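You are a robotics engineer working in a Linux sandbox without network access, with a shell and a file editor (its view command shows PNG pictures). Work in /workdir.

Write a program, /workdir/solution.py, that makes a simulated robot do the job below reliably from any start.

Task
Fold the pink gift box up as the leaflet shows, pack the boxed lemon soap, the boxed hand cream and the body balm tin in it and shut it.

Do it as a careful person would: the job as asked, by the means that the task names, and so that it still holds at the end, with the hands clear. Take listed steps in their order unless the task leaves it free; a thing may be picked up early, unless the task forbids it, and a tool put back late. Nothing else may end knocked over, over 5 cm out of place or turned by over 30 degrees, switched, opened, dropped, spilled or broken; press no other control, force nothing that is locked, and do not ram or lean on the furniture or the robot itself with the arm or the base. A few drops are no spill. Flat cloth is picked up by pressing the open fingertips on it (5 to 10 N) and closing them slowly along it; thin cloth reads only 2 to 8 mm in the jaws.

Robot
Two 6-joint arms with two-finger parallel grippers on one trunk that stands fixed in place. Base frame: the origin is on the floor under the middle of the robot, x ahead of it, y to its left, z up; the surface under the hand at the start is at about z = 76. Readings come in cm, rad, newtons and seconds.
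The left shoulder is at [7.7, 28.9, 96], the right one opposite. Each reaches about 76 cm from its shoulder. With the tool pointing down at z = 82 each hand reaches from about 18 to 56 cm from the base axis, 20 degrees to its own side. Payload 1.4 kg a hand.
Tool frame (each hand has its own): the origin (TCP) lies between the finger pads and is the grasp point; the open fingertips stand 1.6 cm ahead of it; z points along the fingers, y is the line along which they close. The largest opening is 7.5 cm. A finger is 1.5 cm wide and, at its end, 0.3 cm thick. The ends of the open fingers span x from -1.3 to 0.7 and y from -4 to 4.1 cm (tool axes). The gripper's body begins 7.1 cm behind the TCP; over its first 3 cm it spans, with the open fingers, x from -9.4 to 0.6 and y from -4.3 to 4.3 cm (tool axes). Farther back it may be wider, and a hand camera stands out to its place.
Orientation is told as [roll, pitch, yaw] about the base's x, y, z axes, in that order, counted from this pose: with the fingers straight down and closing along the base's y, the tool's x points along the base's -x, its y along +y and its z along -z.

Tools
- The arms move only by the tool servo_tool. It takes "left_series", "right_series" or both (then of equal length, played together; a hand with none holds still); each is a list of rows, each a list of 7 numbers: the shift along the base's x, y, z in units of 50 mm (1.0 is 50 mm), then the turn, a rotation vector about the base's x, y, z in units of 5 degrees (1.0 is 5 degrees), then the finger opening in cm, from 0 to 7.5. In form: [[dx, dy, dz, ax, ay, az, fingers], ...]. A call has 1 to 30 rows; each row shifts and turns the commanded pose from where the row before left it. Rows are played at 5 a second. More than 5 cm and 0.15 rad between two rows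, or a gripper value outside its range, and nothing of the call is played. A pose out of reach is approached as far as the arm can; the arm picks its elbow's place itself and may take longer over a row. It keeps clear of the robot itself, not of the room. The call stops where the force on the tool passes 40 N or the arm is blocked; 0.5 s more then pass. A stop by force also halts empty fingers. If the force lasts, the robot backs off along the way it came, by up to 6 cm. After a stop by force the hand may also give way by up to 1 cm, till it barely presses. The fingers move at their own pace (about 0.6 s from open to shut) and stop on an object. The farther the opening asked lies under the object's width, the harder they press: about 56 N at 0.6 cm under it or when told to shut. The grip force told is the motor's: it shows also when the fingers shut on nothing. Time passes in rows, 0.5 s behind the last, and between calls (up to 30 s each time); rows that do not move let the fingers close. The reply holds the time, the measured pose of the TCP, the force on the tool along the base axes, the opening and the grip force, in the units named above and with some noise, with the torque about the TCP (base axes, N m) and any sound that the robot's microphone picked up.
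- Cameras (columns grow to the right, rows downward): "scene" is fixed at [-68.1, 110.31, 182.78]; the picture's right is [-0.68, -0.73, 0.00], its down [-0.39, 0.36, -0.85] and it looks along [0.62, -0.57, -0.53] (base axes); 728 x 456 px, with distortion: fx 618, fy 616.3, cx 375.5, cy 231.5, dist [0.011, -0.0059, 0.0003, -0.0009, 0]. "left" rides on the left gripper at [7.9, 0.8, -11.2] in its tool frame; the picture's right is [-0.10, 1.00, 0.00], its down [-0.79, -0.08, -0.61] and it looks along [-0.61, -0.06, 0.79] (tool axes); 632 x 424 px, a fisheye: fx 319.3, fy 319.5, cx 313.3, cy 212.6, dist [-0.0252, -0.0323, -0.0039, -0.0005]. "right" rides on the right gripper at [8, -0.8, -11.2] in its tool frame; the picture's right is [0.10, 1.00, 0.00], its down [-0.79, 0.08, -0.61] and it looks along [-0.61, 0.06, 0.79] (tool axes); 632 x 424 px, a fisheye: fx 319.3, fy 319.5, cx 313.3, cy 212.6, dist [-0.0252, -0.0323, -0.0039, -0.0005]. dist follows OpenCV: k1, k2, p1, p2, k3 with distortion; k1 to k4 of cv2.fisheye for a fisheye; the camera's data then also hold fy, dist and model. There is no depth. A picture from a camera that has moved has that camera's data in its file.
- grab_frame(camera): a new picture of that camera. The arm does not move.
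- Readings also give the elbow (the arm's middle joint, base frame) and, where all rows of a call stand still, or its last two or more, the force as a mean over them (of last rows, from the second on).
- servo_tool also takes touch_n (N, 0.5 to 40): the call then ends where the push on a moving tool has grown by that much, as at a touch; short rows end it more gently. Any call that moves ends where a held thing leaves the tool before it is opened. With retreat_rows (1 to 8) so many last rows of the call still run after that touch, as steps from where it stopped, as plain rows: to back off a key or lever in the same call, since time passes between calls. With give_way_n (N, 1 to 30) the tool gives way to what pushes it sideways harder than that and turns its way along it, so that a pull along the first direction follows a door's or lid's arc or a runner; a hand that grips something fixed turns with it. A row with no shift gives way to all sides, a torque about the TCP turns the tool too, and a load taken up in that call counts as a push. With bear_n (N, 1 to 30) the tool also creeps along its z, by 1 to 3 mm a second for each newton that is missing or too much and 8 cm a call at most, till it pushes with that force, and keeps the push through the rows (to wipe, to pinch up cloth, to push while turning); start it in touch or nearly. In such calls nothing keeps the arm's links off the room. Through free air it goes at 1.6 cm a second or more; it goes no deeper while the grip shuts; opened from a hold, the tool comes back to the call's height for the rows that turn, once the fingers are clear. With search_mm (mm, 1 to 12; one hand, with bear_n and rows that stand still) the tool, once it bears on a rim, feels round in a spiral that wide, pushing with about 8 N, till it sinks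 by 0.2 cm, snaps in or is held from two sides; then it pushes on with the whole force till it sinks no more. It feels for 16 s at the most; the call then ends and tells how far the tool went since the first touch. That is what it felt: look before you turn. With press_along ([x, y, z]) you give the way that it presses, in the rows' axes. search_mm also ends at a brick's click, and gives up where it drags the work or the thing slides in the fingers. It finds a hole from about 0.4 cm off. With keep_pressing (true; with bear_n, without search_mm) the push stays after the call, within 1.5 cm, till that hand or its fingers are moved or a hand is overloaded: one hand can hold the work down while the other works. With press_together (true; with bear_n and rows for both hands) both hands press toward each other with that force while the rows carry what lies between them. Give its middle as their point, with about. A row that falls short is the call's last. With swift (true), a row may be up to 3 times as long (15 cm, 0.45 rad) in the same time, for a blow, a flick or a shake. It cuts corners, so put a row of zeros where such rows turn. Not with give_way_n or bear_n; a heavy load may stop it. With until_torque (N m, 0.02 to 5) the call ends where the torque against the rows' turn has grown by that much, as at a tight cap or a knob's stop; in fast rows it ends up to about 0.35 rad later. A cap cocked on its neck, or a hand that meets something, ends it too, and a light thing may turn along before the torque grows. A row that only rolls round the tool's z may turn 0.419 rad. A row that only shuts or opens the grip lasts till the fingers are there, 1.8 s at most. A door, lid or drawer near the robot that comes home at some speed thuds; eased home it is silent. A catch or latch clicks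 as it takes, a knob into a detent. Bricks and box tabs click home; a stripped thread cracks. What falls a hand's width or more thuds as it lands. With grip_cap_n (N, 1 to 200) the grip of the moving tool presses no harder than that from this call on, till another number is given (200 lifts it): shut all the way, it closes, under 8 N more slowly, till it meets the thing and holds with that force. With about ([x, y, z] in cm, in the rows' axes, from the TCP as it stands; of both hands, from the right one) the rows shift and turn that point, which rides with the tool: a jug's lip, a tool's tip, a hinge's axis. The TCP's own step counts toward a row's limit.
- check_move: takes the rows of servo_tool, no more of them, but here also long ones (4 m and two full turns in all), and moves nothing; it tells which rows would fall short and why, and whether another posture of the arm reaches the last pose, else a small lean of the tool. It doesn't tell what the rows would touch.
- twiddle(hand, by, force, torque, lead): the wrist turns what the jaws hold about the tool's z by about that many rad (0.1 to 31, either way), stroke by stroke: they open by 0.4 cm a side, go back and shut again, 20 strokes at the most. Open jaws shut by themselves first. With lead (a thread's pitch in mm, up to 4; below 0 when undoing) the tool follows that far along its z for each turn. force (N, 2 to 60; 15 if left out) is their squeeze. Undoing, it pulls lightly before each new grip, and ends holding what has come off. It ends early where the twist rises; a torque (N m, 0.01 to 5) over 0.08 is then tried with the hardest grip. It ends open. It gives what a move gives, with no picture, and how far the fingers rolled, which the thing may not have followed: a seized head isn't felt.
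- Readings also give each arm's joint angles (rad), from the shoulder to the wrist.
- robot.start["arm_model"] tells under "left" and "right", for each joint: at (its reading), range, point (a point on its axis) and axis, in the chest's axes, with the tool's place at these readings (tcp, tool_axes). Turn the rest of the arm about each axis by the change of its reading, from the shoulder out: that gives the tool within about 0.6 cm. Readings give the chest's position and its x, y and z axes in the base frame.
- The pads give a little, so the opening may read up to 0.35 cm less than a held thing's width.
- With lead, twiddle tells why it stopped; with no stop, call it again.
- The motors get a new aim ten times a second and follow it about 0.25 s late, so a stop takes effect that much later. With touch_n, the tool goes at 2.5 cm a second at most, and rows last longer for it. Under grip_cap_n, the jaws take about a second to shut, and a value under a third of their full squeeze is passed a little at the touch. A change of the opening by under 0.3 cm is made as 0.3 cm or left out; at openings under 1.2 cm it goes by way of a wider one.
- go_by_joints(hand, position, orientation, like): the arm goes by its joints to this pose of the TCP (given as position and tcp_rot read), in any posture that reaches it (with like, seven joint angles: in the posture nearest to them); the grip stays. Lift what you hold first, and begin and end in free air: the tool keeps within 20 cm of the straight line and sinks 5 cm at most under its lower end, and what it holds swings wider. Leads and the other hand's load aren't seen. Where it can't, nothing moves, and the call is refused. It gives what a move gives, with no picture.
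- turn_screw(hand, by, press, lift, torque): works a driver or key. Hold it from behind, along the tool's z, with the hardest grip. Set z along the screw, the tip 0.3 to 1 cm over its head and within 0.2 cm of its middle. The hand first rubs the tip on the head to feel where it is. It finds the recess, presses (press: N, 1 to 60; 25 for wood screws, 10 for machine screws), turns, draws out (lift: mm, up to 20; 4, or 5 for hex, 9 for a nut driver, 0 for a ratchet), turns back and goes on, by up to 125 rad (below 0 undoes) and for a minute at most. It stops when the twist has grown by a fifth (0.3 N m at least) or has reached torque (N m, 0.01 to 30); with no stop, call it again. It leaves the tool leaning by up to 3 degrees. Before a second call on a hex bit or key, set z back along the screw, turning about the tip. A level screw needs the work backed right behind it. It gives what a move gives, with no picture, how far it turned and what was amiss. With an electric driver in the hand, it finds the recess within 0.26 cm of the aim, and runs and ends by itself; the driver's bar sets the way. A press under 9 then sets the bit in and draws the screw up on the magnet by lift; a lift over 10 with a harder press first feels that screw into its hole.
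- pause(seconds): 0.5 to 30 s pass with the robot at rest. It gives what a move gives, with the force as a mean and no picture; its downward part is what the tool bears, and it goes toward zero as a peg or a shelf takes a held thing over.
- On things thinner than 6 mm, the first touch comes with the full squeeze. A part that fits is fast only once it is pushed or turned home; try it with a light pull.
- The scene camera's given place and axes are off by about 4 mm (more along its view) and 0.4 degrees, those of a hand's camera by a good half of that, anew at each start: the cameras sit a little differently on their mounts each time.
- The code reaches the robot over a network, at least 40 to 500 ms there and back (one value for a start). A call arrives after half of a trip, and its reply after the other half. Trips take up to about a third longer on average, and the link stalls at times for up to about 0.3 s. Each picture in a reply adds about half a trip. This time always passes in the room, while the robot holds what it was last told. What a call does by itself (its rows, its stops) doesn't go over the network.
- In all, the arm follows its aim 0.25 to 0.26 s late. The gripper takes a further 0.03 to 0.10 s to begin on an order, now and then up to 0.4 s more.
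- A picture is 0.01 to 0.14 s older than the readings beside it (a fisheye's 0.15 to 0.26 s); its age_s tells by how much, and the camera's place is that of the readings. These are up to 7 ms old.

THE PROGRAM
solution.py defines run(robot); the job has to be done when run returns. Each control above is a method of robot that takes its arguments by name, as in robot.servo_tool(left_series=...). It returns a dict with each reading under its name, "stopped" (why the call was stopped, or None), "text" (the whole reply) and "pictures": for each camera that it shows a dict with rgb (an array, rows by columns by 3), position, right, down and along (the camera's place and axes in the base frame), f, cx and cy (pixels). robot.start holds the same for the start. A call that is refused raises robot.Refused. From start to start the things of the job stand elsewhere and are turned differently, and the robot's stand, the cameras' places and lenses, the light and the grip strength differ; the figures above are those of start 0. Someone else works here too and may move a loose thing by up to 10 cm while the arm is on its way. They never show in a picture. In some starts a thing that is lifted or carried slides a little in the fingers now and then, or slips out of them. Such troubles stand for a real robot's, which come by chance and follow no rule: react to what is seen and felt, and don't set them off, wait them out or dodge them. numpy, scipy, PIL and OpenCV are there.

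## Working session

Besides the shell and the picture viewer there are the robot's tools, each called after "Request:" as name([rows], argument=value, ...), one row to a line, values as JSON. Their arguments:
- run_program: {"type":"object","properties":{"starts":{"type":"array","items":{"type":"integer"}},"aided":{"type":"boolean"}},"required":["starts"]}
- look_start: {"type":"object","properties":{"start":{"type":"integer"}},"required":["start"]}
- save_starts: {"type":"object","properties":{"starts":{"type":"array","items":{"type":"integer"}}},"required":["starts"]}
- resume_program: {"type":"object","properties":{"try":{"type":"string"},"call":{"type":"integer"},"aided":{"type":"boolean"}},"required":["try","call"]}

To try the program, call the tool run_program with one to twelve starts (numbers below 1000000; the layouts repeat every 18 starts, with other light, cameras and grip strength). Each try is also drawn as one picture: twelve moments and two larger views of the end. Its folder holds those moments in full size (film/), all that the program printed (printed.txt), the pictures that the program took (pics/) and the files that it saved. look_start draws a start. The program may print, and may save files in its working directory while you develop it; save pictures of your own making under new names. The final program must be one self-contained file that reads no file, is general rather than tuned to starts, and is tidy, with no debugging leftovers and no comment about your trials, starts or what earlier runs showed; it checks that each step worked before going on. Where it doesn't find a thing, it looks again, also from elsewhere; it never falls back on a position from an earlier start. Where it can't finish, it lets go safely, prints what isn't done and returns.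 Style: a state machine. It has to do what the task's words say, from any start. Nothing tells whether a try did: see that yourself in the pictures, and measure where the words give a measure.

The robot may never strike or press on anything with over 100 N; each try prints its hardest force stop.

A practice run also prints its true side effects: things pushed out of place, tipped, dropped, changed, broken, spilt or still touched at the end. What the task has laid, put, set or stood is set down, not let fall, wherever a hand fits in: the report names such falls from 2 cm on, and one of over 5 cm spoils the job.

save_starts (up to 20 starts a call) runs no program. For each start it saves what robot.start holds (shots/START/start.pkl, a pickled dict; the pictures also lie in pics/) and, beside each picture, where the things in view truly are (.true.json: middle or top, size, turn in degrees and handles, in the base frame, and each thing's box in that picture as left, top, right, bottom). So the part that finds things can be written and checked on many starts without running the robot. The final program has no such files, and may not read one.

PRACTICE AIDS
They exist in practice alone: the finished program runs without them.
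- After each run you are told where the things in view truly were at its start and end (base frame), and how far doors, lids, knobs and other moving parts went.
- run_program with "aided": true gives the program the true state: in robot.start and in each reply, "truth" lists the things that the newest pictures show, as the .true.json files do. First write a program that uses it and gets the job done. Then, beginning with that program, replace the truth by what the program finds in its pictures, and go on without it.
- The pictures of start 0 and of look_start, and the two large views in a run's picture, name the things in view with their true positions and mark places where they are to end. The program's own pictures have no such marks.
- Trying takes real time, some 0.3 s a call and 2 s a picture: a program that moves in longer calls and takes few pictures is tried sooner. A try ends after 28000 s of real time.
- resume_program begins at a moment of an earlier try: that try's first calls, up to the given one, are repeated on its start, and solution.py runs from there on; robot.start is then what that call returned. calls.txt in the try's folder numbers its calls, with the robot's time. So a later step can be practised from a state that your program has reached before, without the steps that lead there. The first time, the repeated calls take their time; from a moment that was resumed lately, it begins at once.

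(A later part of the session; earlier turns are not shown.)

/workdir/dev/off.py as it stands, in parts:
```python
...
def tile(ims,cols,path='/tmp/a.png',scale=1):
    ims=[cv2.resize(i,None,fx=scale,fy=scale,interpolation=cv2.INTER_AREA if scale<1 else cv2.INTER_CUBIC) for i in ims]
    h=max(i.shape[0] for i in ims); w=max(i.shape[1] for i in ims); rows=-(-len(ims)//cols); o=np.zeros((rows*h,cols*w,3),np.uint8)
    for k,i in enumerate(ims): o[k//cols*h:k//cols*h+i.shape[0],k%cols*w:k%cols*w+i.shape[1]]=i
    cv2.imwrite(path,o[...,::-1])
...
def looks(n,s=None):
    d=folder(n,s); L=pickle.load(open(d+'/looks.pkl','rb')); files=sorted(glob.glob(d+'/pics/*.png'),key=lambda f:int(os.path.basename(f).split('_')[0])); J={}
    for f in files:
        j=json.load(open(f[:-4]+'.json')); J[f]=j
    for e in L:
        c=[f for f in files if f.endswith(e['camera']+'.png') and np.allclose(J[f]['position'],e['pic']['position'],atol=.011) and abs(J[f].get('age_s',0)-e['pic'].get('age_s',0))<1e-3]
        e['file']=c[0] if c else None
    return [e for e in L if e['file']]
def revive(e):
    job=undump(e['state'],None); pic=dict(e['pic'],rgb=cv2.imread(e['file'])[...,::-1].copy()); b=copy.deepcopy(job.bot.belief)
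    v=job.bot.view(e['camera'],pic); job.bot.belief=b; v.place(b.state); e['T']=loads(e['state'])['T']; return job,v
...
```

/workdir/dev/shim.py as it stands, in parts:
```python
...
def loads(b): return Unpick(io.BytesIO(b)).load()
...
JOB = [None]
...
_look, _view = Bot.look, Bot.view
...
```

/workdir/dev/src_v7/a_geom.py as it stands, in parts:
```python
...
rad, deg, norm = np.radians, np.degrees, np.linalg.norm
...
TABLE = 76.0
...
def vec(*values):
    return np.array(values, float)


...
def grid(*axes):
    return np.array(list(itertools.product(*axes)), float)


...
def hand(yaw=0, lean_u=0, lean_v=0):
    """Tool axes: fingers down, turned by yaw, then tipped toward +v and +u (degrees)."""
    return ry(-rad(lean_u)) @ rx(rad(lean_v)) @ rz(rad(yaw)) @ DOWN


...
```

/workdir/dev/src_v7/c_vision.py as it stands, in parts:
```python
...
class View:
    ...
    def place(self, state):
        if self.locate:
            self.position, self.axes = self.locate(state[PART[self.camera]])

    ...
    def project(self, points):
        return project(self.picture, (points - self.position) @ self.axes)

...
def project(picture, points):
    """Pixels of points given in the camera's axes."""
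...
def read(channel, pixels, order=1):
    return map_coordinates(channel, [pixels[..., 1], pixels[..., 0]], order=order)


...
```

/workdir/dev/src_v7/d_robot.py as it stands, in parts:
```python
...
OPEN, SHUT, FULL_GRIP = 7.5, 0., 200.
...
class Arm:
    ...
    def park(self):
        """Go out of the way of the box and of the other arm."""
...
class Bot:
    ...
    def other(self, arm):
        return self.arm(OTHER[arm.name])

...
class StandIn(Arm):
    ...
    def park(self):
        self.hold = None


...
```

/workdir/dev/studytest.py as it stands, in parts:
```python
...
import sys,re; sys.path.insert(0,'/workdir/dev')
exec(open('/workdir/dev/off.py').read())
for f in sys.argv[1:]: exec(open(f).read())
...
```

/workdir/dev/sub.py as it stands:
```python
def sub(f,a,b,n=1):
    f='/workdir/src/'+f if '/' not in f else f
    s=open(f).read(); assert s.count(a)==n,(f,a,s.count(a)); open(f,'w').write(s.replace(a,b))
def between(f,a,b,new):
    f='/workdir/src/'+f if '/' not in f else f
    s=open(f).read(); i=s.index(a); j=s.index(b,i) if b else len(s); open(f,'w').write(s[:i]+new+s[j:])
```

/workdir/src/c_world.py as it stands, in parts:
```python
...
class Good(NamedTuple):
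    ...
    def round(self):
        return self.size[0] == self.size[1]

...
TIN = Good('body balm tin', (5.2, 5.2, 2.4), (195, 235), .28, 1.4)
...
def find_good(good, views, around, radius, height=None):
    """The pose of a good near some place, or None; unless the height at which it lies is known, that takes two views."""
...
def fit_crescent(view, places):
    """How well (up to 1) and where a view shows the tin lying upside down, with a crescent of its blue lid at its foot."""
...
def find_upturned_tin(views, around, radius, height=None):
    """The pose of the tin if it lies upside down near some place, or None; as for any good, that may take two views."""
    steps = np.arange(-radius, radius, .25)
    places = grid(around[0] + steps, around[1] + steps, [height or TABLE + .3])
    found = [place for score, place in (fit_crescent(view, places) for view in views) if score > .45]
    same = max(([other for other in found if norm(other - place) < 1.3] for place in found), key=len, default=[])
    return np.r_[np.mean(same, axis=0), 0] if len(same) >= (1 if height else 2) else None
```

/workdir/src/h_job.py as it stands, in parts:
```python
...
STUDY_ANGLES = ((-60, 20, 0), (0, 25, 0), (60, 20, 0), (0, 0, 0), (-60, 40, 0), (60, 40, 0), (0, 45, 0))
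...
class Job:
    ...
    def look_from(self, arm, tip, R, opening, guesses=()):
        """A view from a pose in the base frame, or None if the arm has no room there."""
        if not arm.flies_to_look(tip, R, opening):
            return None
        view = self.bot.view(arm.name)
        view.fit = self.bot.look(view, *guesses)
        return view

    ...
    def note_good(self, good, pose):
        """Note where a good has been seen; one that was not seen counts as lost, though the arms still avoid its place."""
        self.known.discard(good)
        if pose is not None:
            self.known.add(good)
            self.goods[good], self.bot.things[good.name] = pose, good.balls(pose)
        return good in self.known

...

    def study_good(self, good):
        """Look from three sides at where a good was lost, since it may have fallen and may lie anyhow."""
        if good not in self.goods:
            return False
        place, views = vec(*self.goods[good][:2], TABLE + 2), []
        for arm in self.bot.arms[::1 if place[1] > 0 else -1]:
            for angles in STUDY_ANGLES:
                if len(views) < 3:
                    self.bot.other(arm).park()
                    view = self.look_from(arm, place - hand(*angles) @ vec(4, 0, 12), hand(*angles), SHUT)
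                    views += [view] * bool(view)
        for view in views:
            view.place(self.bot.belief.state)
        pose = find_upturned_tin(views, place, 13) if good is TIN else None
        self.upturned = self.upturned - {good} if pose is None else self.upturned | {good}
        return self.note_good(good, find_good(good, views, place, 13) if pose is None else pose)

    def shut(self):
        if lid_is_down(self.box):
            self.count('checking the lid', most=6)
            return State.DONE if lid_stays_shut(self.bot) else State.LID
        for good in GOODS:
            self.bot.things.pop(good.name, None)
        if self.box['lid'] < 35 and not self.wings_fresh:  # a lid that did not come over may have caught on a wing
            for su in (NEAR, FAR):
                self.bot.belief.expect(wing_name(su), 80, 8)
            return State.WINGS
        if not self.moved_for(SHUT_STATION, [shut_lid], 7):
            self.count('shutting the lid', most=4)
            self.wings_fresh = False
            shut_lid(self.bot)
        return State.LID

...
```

```bash
cd /workdir; grep -vE "^\s*$|  \? " runs/120_start1113/log.txt | cut -c1-150 | head -70
```

```text
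  TEXT 5 resync left [0. 0. 0.] [ 0.  0. -0.]
  TEXT 6 resync right [0. 0. 0.] [-0.  0. -0.]
  good lemon soap [57.7 16.4 77.  88. ] [57.7, 16.4, 78.3] -92.0 0
  good hand cream [56.7  2.4 77.  88. ] [37.7, -3.7, 77.6] -93.0 0
  good body balm tin [ 55.9 -10.1  77.    0. ] [49.1, -8.7, 77.2] -10.0 180
  good hand cream [ 37.7  -3.7  76.3 -93. ] [37.7, -3.7, 77.6] -93.0 0
  look@10 l 185/199 s5 e[-0.2  0.2 -0.1] 
  look@12 l 148/156 s2 e[-0.1  0.2 -0.4] 
  look@14 l 316/328 s5 e[-0.2  0.3 -0.9] 
  look@18 r 183/209 s5 e[-0.1  0.3 -0.4] 
  look@20 r 165/177 s2 e[ 0.   0.4 -0.5] 
  look@22 r 320/356 s4 e[ 0.   0.4 -0.3] 
## RECOVER @22 t1156 fw89 wt87 iw92 bw39 f57 Fs89? Fbe87 Fw90 Ns91 Nfe90? Nbe87 Nw89 [33.  -2.6 -2. ] [7.48, 7.5]
  look@28 l 211/225 s0 e[-0.2  0.1 -0.7] Ns94/91
  look@32 r 181/199 s2 e[-0.   0.3 -0.4] Ns94/91
## PACK @32 t1180 fw89 wt87 iw92 bw39 f57? Fs89 Fbe87 Fw90 Ns91 Nfe90? Nbe87 Nw89 [33.  -2.6 -2. ] []
  look@34 r 64/66 s1 e[-0.1  0.4 -0.6] 
  look@36 r 43/49 s1 e[-0.1  0.3 -0.6] 
  look@38 r 96/103 s1 e[-0.   0.4 -0.6] 
  good body balm tin None [49.1, -8.7, 77.2] -10.0 180
  good body balm tin None [49.1, -8.7, 77.2] -10.0 180
  look@42 r 121/139 s3 e[-0.   0.4 -0.6] Ns94/91
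  good body balm tin None [49.1, -8.7, 77.2] -10.0 180
  look@46 l 87/100 s2 e[ 0.   0.4 -0.7] Ns94/91
  good body balm tin None [49.1, -8.7, 77.2] -10.0 180
  look@50 l 64/77 s3 e[-0.   0.4 -0.6] Ns94/91
  good body balm tin None [49.1, -8.7, 77.2] -10.0 180
  look@54 r 186/202 s1 e[-0.   0.4 -0.5] 
  good body balm tin None [49.1, -8.7, 77.2] -10.0 180
  look@58 l 136/148 s0 e[-0.   0.4 -0.6] Ns94/91
  good body balm tin None [49.1, -8.7, 77.2] -10.0 180
  look@62 r 343/361 s9 e[ 0.   0.4 -0.5] 
  good body balm tin None [49.1, -8.7, 77.2] -10.0 180
  look@66 l 312/320 s3 e[-0.   0.4 -0.5] 
  good body balm tin None [49.1, -8.7, 77.2] -10.0 180
> carry_box left -1 [32. 15. -5.] @66 t1251
  look@68 l 211/232 s4 e[-0.   0.3 -0.4] 
  look@77 l 165/194 s2 e[0.1 0.4 0.5] 
  = fw89 wt86 iw93 bw39 f57? Fs89 Ffe90? Fbe87 Fw90 Ns89 Nfe90? Nbe87 Nw89 [32.  14.5 -6. ]
  look@79 l 95/110 s1 e[0.1 0.4 0.5] 
  look@81 l 127/137 s1 e[0.1 0.4 0.6] 
  look@83 l 104/110 s0 e[0.1 0.4 0.5] 
  good hand cream [37.  13.5 76.  84.2] [36.6, 13.2, 77.6] -96.0 0
  look@87 r 16/23 s1 BAD e[0.1 0.4 0.5] 
  look@89 r 43/53 s3 e[-0.   0.4  0.3] 
  look@91 r 195/253 s8 e[0.  0.4 0.3] 
  good body balm tin None [49.1, -8.7, 77.2] -10.0 180
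  good body balm tin None [49.1, -8.7, 77.2] -10.0 180
  look@98 l 109/125 s2 e[-0.   0.4  0.3] wt71/86
  good body balm tin None [49.1, -8.7, 77.2] -10.0 180
  look@102 r 27/31 s3 e[-0.   0.4  0.2] wt71/86
  good body balm tin None [49.1, -8.7, 77.2] -10.0 180
  look@106 l 73/77 s1 e[-0.   0.4  0.2] wt71/86
  good body balm tin None [49.1, -8.7, 77.2] -10.0 180
  look@110 r 209/218 s2 e[-0.   0.4  0.3] wt69/86
  good body balm tin None [49.1, -8.7, 77.2] -10.0 180
  look@114 l 144/150 s1 e[-0.   0.4  0.3] wt69/86
  good body balm tin None [49.1, -8.7, 77.2] -10.0 180
  look@118 r 302/397 s4 e[-0.   0.4  0.3] wt66/86
  good body balm tin None [49.1, -8.7, 77.2] -10.0 180
  look@122 l 257/334 s6 e[-0.   0.4  0.3] wt65/86
  good body balm tin None [49.1, -8.7, 77.2] -10.0 180
Setback: the body balm tin is not seen.
## RECOVER @122 t1385 fw89? wt86 iw93 bw39 f57 Fs89 Ffe90? Fbe87 Fw90 Ns89 Nfe90? Nbe87 Nw89 [32.  14.5 -6. ] [0.0, 0.0]
  look@126 l 195/223 s1 e[0.1 0.4 0. ] wt65/86
  look@130 l 144/159 s3 e[0.1 0.4 0.1] wt65/86
## PACK @130 t1409 fw89 wt86 iw93 bw39 f57? Fs89 Ffe90? Fbe87 Fw90 Ns89 Nfe90 Nbe87 Nw89? [32.  14.5 -6. ] []
  look@132 l 100/112 s4 e[0.  0.4 0.1] wt65/86
  look@134 l 124/135 s4 e[0.  0.4 0.2] wt65/86
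  look@136 l 104/108 s1 e[0.  0.4 0.2] wt65/86
```

```bash
cd /workdir/dev; export OMP_NUM_THREADS=1; cat > /tmp/o.py <<'E'
exec(open('/workdir/dev/off.py').read())
ims=[]
for e in looks(120,1113):
    if e['camera']=='scene': continue
    job,v=revive(e); JOB[0]=job; _look(job.bot,v); v.place(job.bot.belief.state)
    u=v.project(vec(49.1,-8.7,77.2)); d=norm(v.position-vec(49.1,-8.7,77.2))
    if not(0<u[0]<632 and 0<u[1]<424) or d>24: continue
    steps=np.arange(-13,13,.25); sc,p=fit_crescent(v,grid(49+steps,-9+steps,[76.3]))
    im=cv2.resize(cv2.getRectSubPix(v.picture['rgb'],(150,150),(float(u[0]),float(u[1]))),(240,240)); cv2.putText(im,f'{e["call"]}{e["camera"][0]} {sc:.2f} {p[:2].round(1)}',(2,14),0,.5,(255,255,0),1); ims.append(im)
tile(ims[:30],6)
E
python3 /tmp/o.py
```

```text
(no output)
```

View /tmp/a.png

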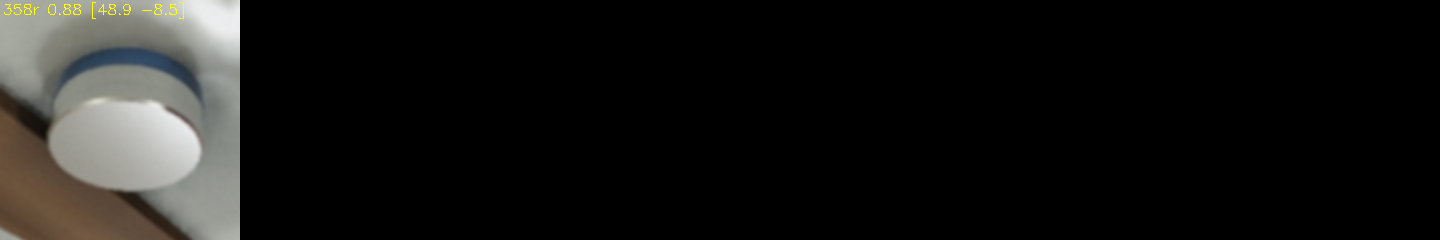

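```bash
cd /workdir/dev; export OMP_NUM_THREADS=1; sed -i 's/or d>24/or d>34/' /tmp/o.py; python3 /tmp/o.py
```

```text
(no output)
```

View /tmp/a.png

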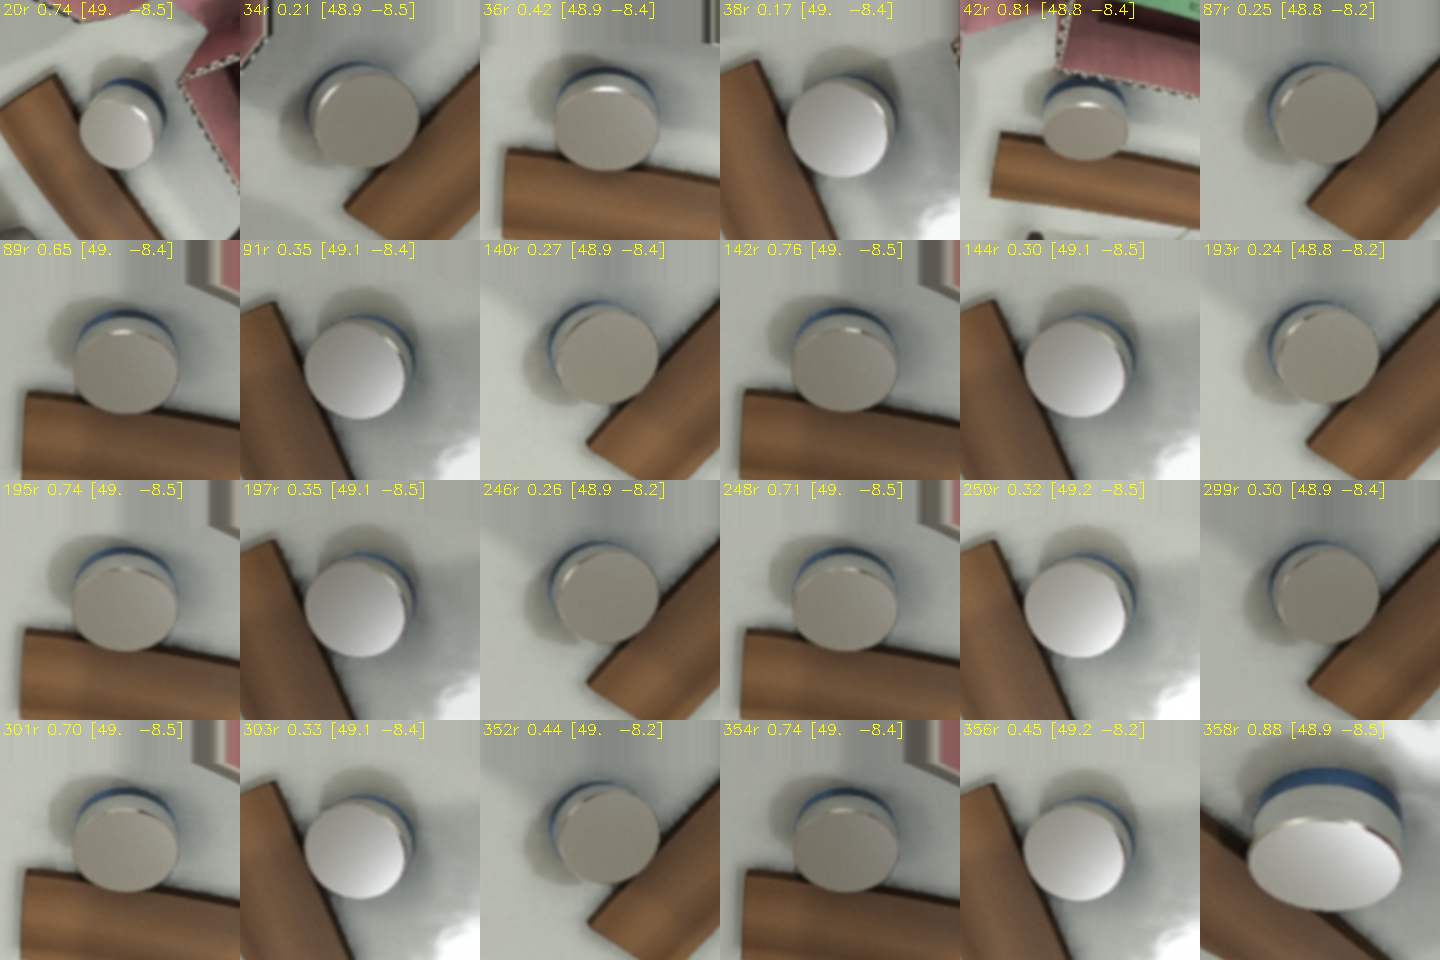

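```bash
cd /workdir/dev; export OMP_NUM_THREADS=1; cat > /tmp/e.py <<'E'
from sub import *
sub('c_world.py',"if score > .45]","if score > .25]")
between('h_job.py',"    def study_good(self, good):","    def shut(self):",'''    def views_of(self, place):
        """Views of a place from one side after another."""
        for arm, angles in itertools.product(self.bot.arms[::1 if place[1] > 0 else -1], STUDY_ANGLES):
            self.bot.other(arm).park()
            view = self.look_from(arm, place - hand(*angles) @ vec(4, 0, 12), hand(*angles), SHUT)
            if view:
                yield view

    def study_good(self, good):
        """Look from three sides, or else six, at where a good was lost, since it may have fallen and may lie anyhow."""
        if good not in self.goods:
            return False
        place, views = vec(*self.goods[good][:2], TABLE + 2), []
        further = self.views_of(place)
        for _ in range(2):
            views += itertools.islice(further, 3)
            for view in views:
                view.place(self.bot.belief.state)
            pose = find_upturned_tin(views, place, 13) if good is TIN else None
            self.upturned = self.upturned - {good} if pose is None else self.upturned | {good}
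            if self.note_good(good, find_good(good, views, place, 13) if pose is None else pose):
                return True
        return False

''')
E
PYTHONPATH=. python3 /tmp/e.py; ./build.sh x_flip.py
```

```text
built
```

Request:
resume_program(try="119_start1113", call=505, aided=true)

```text
start 1113: the program ran to its end; ended at 2868 s after 690 calls; force stops 0; side effects: none; picture: runs/121_start1113/film.png
truly, at the start (base frame, cm): pink gift box middle [35.4, 8.5, 76.1], turned 168.0 degrees; boxed lemon soap middle [57.7, 16.4, 78.3], turned -92.0 degrees; pink gift box inside top [35.3, 8.4, 76.3], turned 168.0 degrees; boxed hand cream middle [56.7, 2.4, 78.3], turned -92.0 degrees; body balm tin middle [55.9, -10.1, 78.2], turned -94.0 degrees; pink gift box right side middle [23.9, 10.9, 76.1], turned to 0.0 degrees (shut 90.0, open 0.0); pink gift box right lid wing middle [20.4, -11.1, 76.1], turned to 0.0 degrees (shut 90.0, open 0.0); pink gift box lid middle [30.9, -12.9, 76.1], turned to 0.0 degrees (shut 90.0, open 0.0); pink gift box back wall middle [33.1, -2.5, 76.1], turned to -0.0 degrees (shut 90.0, open 0.0); pink gift box right front ear middle [26.2, 21.9, 76.1], turned to -0.0 degrees (shut 90.0, open 0.0); pink gift box right back ear middle [21.7, 0.0, 76.1], turned to 0.0 degrees (shut 90.0, open 0.0); pink gift box front wall middle [37.7, 19.5, 76.1], turned to -0.0 degrees (shut 90.0, open 0.0); pink gift box wall top middle [38.2, 22.3, 76.1], turned to -0.0 degrees (shut 90.0, open 0.0); pink gift box inner wall middle [38.8, 25.1, 76.1], turned to -0.0 degrees (shut 90.0, open 0.0); pink gift box lid flap middle [28.9, -23.0, 76.1], turned to 0.0 degrees (shut 90.0, open 0.0); pink gift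 box left lid wing middle [41.3, -15.4, 76.1], turned to 0.0 degrees (shut 90.0, open 0.0)
truly, at the end (base frame, cm): pink gift box middle [32.1, 14.5, 76.1], turned 175.0 degrees; boxed lemon soap middle [57.6, 16.4, 78.3], turned -92.0 degrees; pink gift box inside top [32.0, 14.3, 76.3], turned 175.0 degrees; boxed hand cream middle [36.7, 13.2, 77.6], turned -96.0 degrees; body balm tin middle [29.4, 18.3, 77.5], turned -2.0 degrees; gift box leaflet middle [40.6, 54.0, 89.3], turned -97.0 degrees; pink gift box lid flap middle [29.7, -10.7, 91.5], turned to 56.9 degrees (shut 90.0, open 0.0); pink gift box wall top middle [32.8, 22.8, 81.3], turned to 86.6 degrees (shut 90.0, open 0.0); pink gift box front wall middle [32.9, 23.1, 78.7], turned to 89.4 degrees (shut 90.0, open 0.0); pink gift box inner wall middle [32.8, 22.4, 78.8], turned to 92.6 degrees (shut 90.0, open 0.0); pink gift box left front ear middle [39.1, 22.2, 78.8], turned to 89.6 degrees (shut 90.0, open 0.0); pink gift box right front ear middle [26.6, 23.4, 78.7], turned to 89.6 degrees (shut 90.0, open 0.0); pink gift box lid middle [30.3, -4.5, 84.4], turned to -0.4 degrees (shut 90.0, open 0.0); pink gift box left lid wing middle [39.0, -4.3, 86.1], turned to 90.0 degrees (shut 90.0, open 0.0); side hook middle [67.4, 57.5, 81.5], turned 108.0 degrees; pink gift box left side middle [41.2, 13.6, 78.7], turned to 89.0 degrees (shut 90.0, open 0.0)
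truly, parts that move: pink gift box right side turns from 90 (shut) to 0 (open) degrees: 0 at the start, 0 to 90.7 on the way, 89.6 at the end; pink gift box right lid wing turns from 90 (shut) to 0 (open) degrees: 0 at the start, 0 to 89.3 on the way, 89.3 at the end; pink gift box lid turns from 90 (shut) to 0 (open) degrees: 0 at the start, -0.4 to 0 on the way, -0.4 at the end; pink gift box back wall turns from 90 (shut) to 0 (open) degrees: -0 at the start, -0 to 39.4 on the way, 38.6 at the end; pink gift box right front ear turns from 90 (shut) to 0 (open) degrees: -0 at the start, -0 to 89.6 on the way, 89.6 at the end; pink gift box right back ear turns from 90 (shut) to 0 (open) degrees: 0 at the start, 0 to 87.1 on the way, 87.1 at the end; pink gift box front wall turns from 90 (shut) to 0 (open) degrees: -0 at the start, -0 to 89.4 on the way, 89.4 at the end; pink gift box wall top turns from 90 (shut) to 0 (open) degrees: -0 at the start, -0 to 86.6 on the way, 86.6 at the end
  good body balm tin None [29.4, 18.3, 77.5] -2.0 180
  good body balm tin None [29.4, 18.3, 77.5] -2.0 180
Setback: the body balm tin is not seen.
  good hand cream [37.1 13.4 76.  83.5] [36.7, 13.2, 77.6] -96.0 0
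  good body balm tin None [29.4, 18.3, 77.5] -2.0 180
  good body balm tin None [29.4, 18.3, 77.5] -2.0 180
  good body balm tin None [29.4, 18.3, 77.5] -2.0 180
  good body balm tin None [29.4, 18.3, 77.5] -2.0 180
  good body balm tin None [29.4, 18.3, 77.5] -2.0 180
  good body balm tin None [29.4, 18.3, 77.5] -2.0 180
  good body balm tin None [29.4, 18.3, 77.5] -2.0 180
  good body balm tin None [29.4, 18.3, 77.5] -2.0 180
  good body balm tin None [29.4, 18.3, 77.5] -2.0 180
  good body balm tin None [29.4, 18.3, 77.5] -2.0 180
Setback: the body balm tin is not seen.
  good hand cream [37.1 13.4 76.1 83.7] [36.7, 13.2, 77.6] -96.0 0
  good body balm tin None [29.4, 18.3, 77.5] -2.0 180
  good body balm tin None [29.4, 18.3, 77.5] -2.0 180
  good body balm tin None [29.4, 18.3, 77.5] -2.0 180
  good body balm tin None [29.4, 18.3, 77.5] -2.0 180
  good body balm tin None [29.4, 18.3, 77.5] -2.0 180
  good body balm tin None [29.4, 18.3, 77.5] -2.0 180
  good body balm tin None [29.4, 18.3, 77.5] -2.0 180
  good body balm tin None [29.4, 18.3, 77.5] -2.0 180
  good body balm tin None [29.4, 18.3, 77.5] -2.0 180
  good body balm tin None [29.4, 18.3, 77.5] -2.0 180
Setback: the body balm tin is not seen.
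  good hand cream [37.3 13.3 75.6 83.5] [36.7, 13.2, 77.6] -96.0 0
Stopped: packing the body balm tin was tried 12 times. Not done: the goods are packed; the lid is shut.
END PACK fw89 wt87 iw93 bw39? f57 Fs89 Ffe90? Fbe87? Fw90 Ns90 Nfe90 Nbe87? Nw89?
```

```bash
cd /workdir; grep -vE "^\s*$|  \? " runs/121_start1113/log.txt | cut -c1-120 | sed -n '15,48p'; cd dev; export OMP_NUM_THREADS=1; cat > /tmp/o.py <<'E'
exec(open('/workdir/dev/off.py').read())
ims=[]
for e in looks(121,1113):
    if e['camera']=='scene' or e['call']>190: continue
    c=vec(*loads(e['state'])['T']['body balm tin']['centre'])
    job,v=revive(e); JOB[0]=job; _look(job.bot,v); v.place(job.bot.belief.state)
    u=v.project(c); d=norm(v.position-c)
    if not(0<u[0]<632 and 0<u[1]<424) or d>34: continue
    steps=np.arange(-13,13,.25); sc,p=fit_crescent(v,grid(c[0]+steps,c[1]+steps,[76.3]))
    im=cv2.resize(cv2.getRectSubPix(v.picture['rgb'],(150,150),(float(u[0]),float(u[1]))),(240,240)); cv2.putText(im,f'{e["call"]}{e["camera"][0]} {sc:.2f} {(p-c)[:2].round(1)}',(2,14),0,.5,(255,255,0),1); ims.append(im)
tile(ims[:30],6)
E
python3 /tmp/o.py
```

```text
  look@32 r 198/213 s2 e[ 0.   0.3 -0.4] 
## PACK @32 t1180 fw89 wt87 iw92 bw39 f57? Fs89 Fbe87 Fw90 Ns91 Nfe90? Nbe87 Nw89 [33.  -2.6 -2. ] []
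  look@34 r 64/66 s1 e[-0.   0.4 -0.6] 
  look@36 r 43/48 s0 e[-0.   0.4 -0.6] 
  look@38 r 96/102 s0 e[-0.   0.4 -0.6] 
  good body balm tin [48.9 -8.4 76.3  0. ] [49.1, -8.7, 77.2] -10.0 180
  look@41 r 79/95 s1 e[ 0.   0.4 -0.6] 
  good body balm tin [49.1 -8.3 76.3  0. ] [49.1, -8.7, 77.2] -10.0 180
> pack_good body balm tin [49.1 -8.3 76.3  0. ] @41 t1201
  look@49 r 125/143 s9 e[-0.   0.5 -0.6] 
  = fw89 wt87 iw92 bw39 f57? Fs89 Ffe90? Fbe87 Fw90 Ns91 Nfe90? Nbe87 Nw89 [33.  -2.6 -2. ]
  look@57 r 119/137 s1 e[ 0.   0.5 -0.6] 
  good body balm tin None [30.1, 1.0, 77.5] 1.0 180
  look@61 l 178/202 s3 e[-0.   0.4 -0.5] 
  look@63 l 231/273 s5 e[ 0.   0.4 -0.6] 
  look@65 l 143/157 s3 e[ 0.   0.4 -0.6] 
  good body balm tin None [30.1, 1.0, 77.5] 1.0 180
  look@67 l 159/178 s0 e[ 0.   0.4 -0.6] 
  look@69 l 147/202 s4 e[ 0.   0.3 -0.5] 
  look@71 l 262/309 s4 e[ 0.   0.4 -0.5] 
  good body balm tin None [30.1, 1.0, 77.5] 1.0 180
  good body balm tin None [30.1, 1.0, 77.5] 1.0 180
  look@77 r 125/137 s3 e[ 0.   0.4 -0.6] 
  good body balm tin None [30.1, 1.0, 77.5] 1.0 180
  look@81 l 88/100 s2 e[ 0.   0.4 -0.6] 
  good body balm tin None [30.1, 1.0, 77.5] 1.0 180
  look@85 l 62/75 s4 e[ 0.   0.4 -0.5] 
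  good body balm tin None [30.1, 1.0, 77.5] 1.0 180
  look@89 r 185/208 s2 e[ 0.   0.4 -0.6] 
  good body balm tin None [30.1, 1.0, 77.5] 1.0 180
  look@93 l 131/148 s1 e[ 0.   0.4 -0.6] 
  good body balm tin None [30.1, 1.0, 77.5] 1.0 180
  look@97 r 339/360 s2 e[ 0.   0.4 -0.5] 
  good body balm tin None [30.1, 1.0, 77.5] 1.0 180
```

View /tmp/a.png

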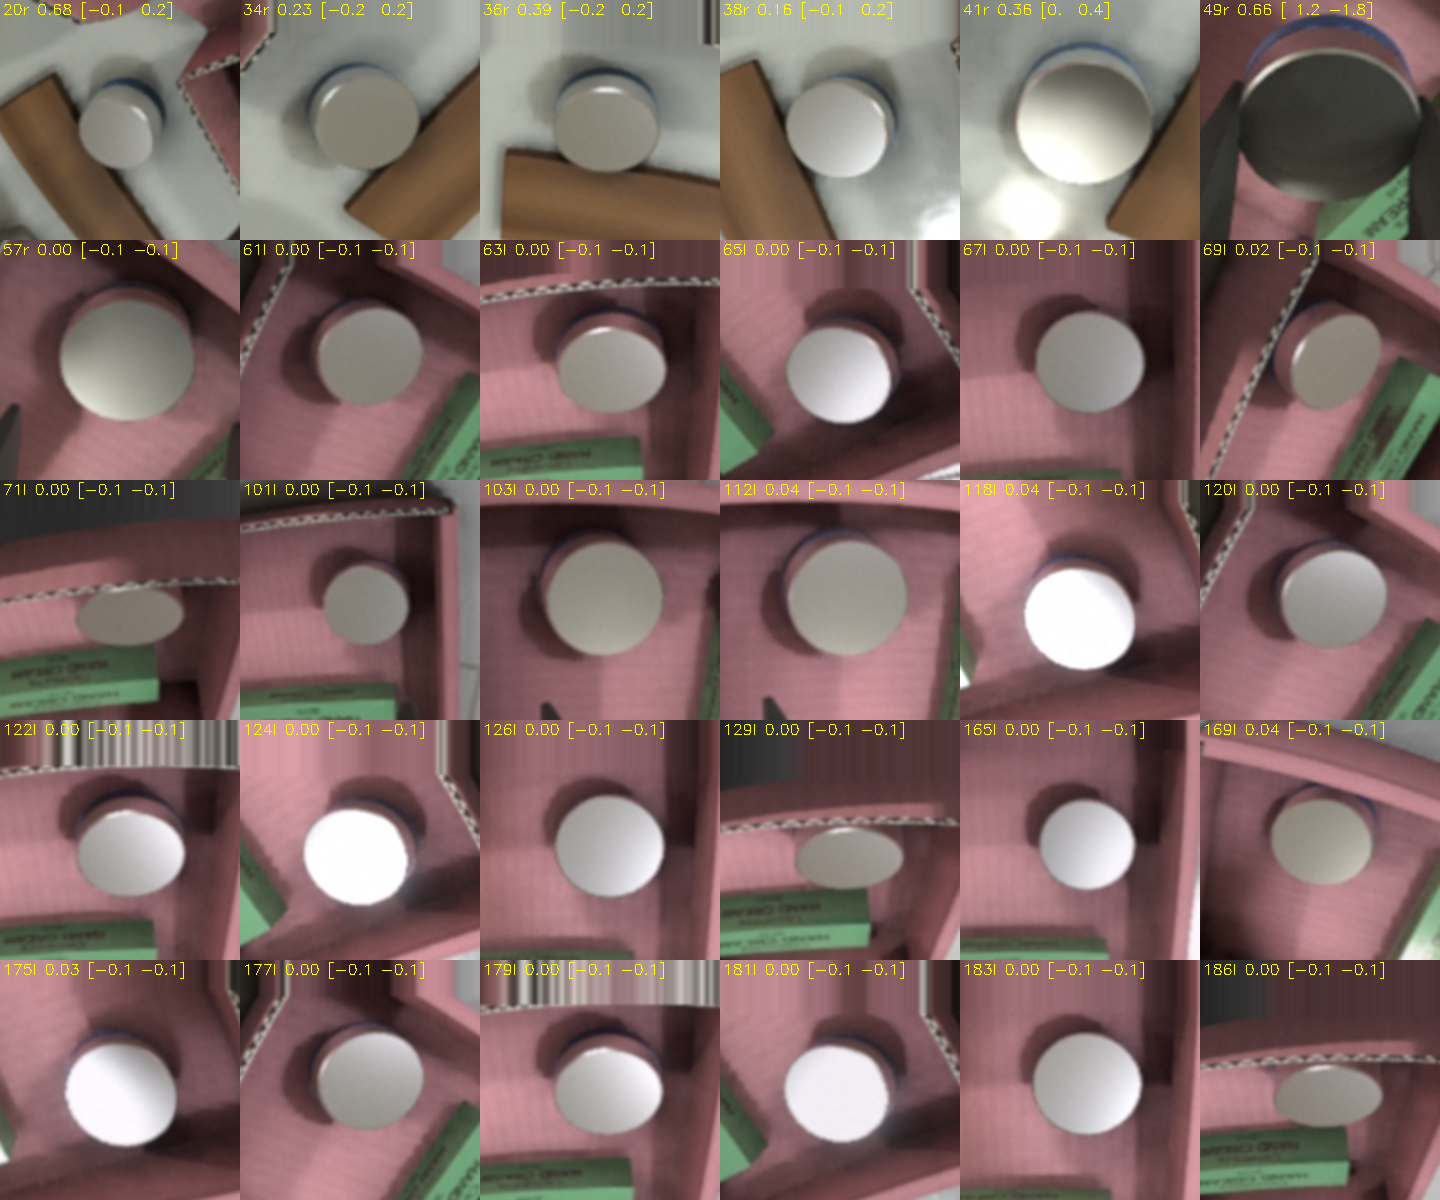

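```bash
cd /workdir; ls src dev; grep -n "def \|^class " src/c_world.py
```

```text
dev:
blob.py
blob_.py
brief.sh
build.sh
e36.py
e37.py
e38.py
e39.py
e40.py
e41.py
e42.py
e43.py
e44.py
e45.py
e46.py
e47.py
e48.py
e49.py
e50.py
e51.py
final_v6.py
final_v7.py
fing.py
gaps.py
gaps2.py
geo.py
kin.py
kq.py
leaf.py
leaflets.json
lg
lidstat.py
mk.sh
mock.py
mock2.py
mock_extra.py
mockall.sh
moved.py
off.py
old
p_.py
plan.py
pr.sh
sheet.py
shim.py
show.sh
src_old
src_v1
src_v2
src_v3
src_v4
src_v5
src_v6
src_v6b
src_v7
study.pkl
studytest.py
sub.py
sync.py
sync2.py
sync3.py
sync4.py
sync5.py
top.py
util.py
verb.py
why.py
x_flip.py

src:
a_geom.py
b_box.py
c_vision.py
c_world.py
d_robot.py
e_fold.py
f_lid.py
g_pack.py
h_job.py
9:def on_easel(spots):
14:def find_leaflet(views):
27:class Good(NamedTuple):
36:    def round(self):
39:    def placed(self, points, pose):
44:    def outline(self, pose, lowest=0.):
49:    def balls(self, pose):
55:def attitude(pose):
59:def is_tipped(pose):
72:class Patch(NamedTuple):
80:def patches(view, good):
97:def misfits(pose, good, seen):
104:def best_fit(good, seen, starts, height, pull):
114:def fit_good(good, seen, start, height):
120:def fit_fallen(good, seen, start):
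135:def find_good(good, views, around, radius, height=None):
137:    def spot(patch):
140:    def fit(seen, start):
156:def fit_crescent(view, places):
166:def find_upturned_tin(views, around, radius, height=None):
```

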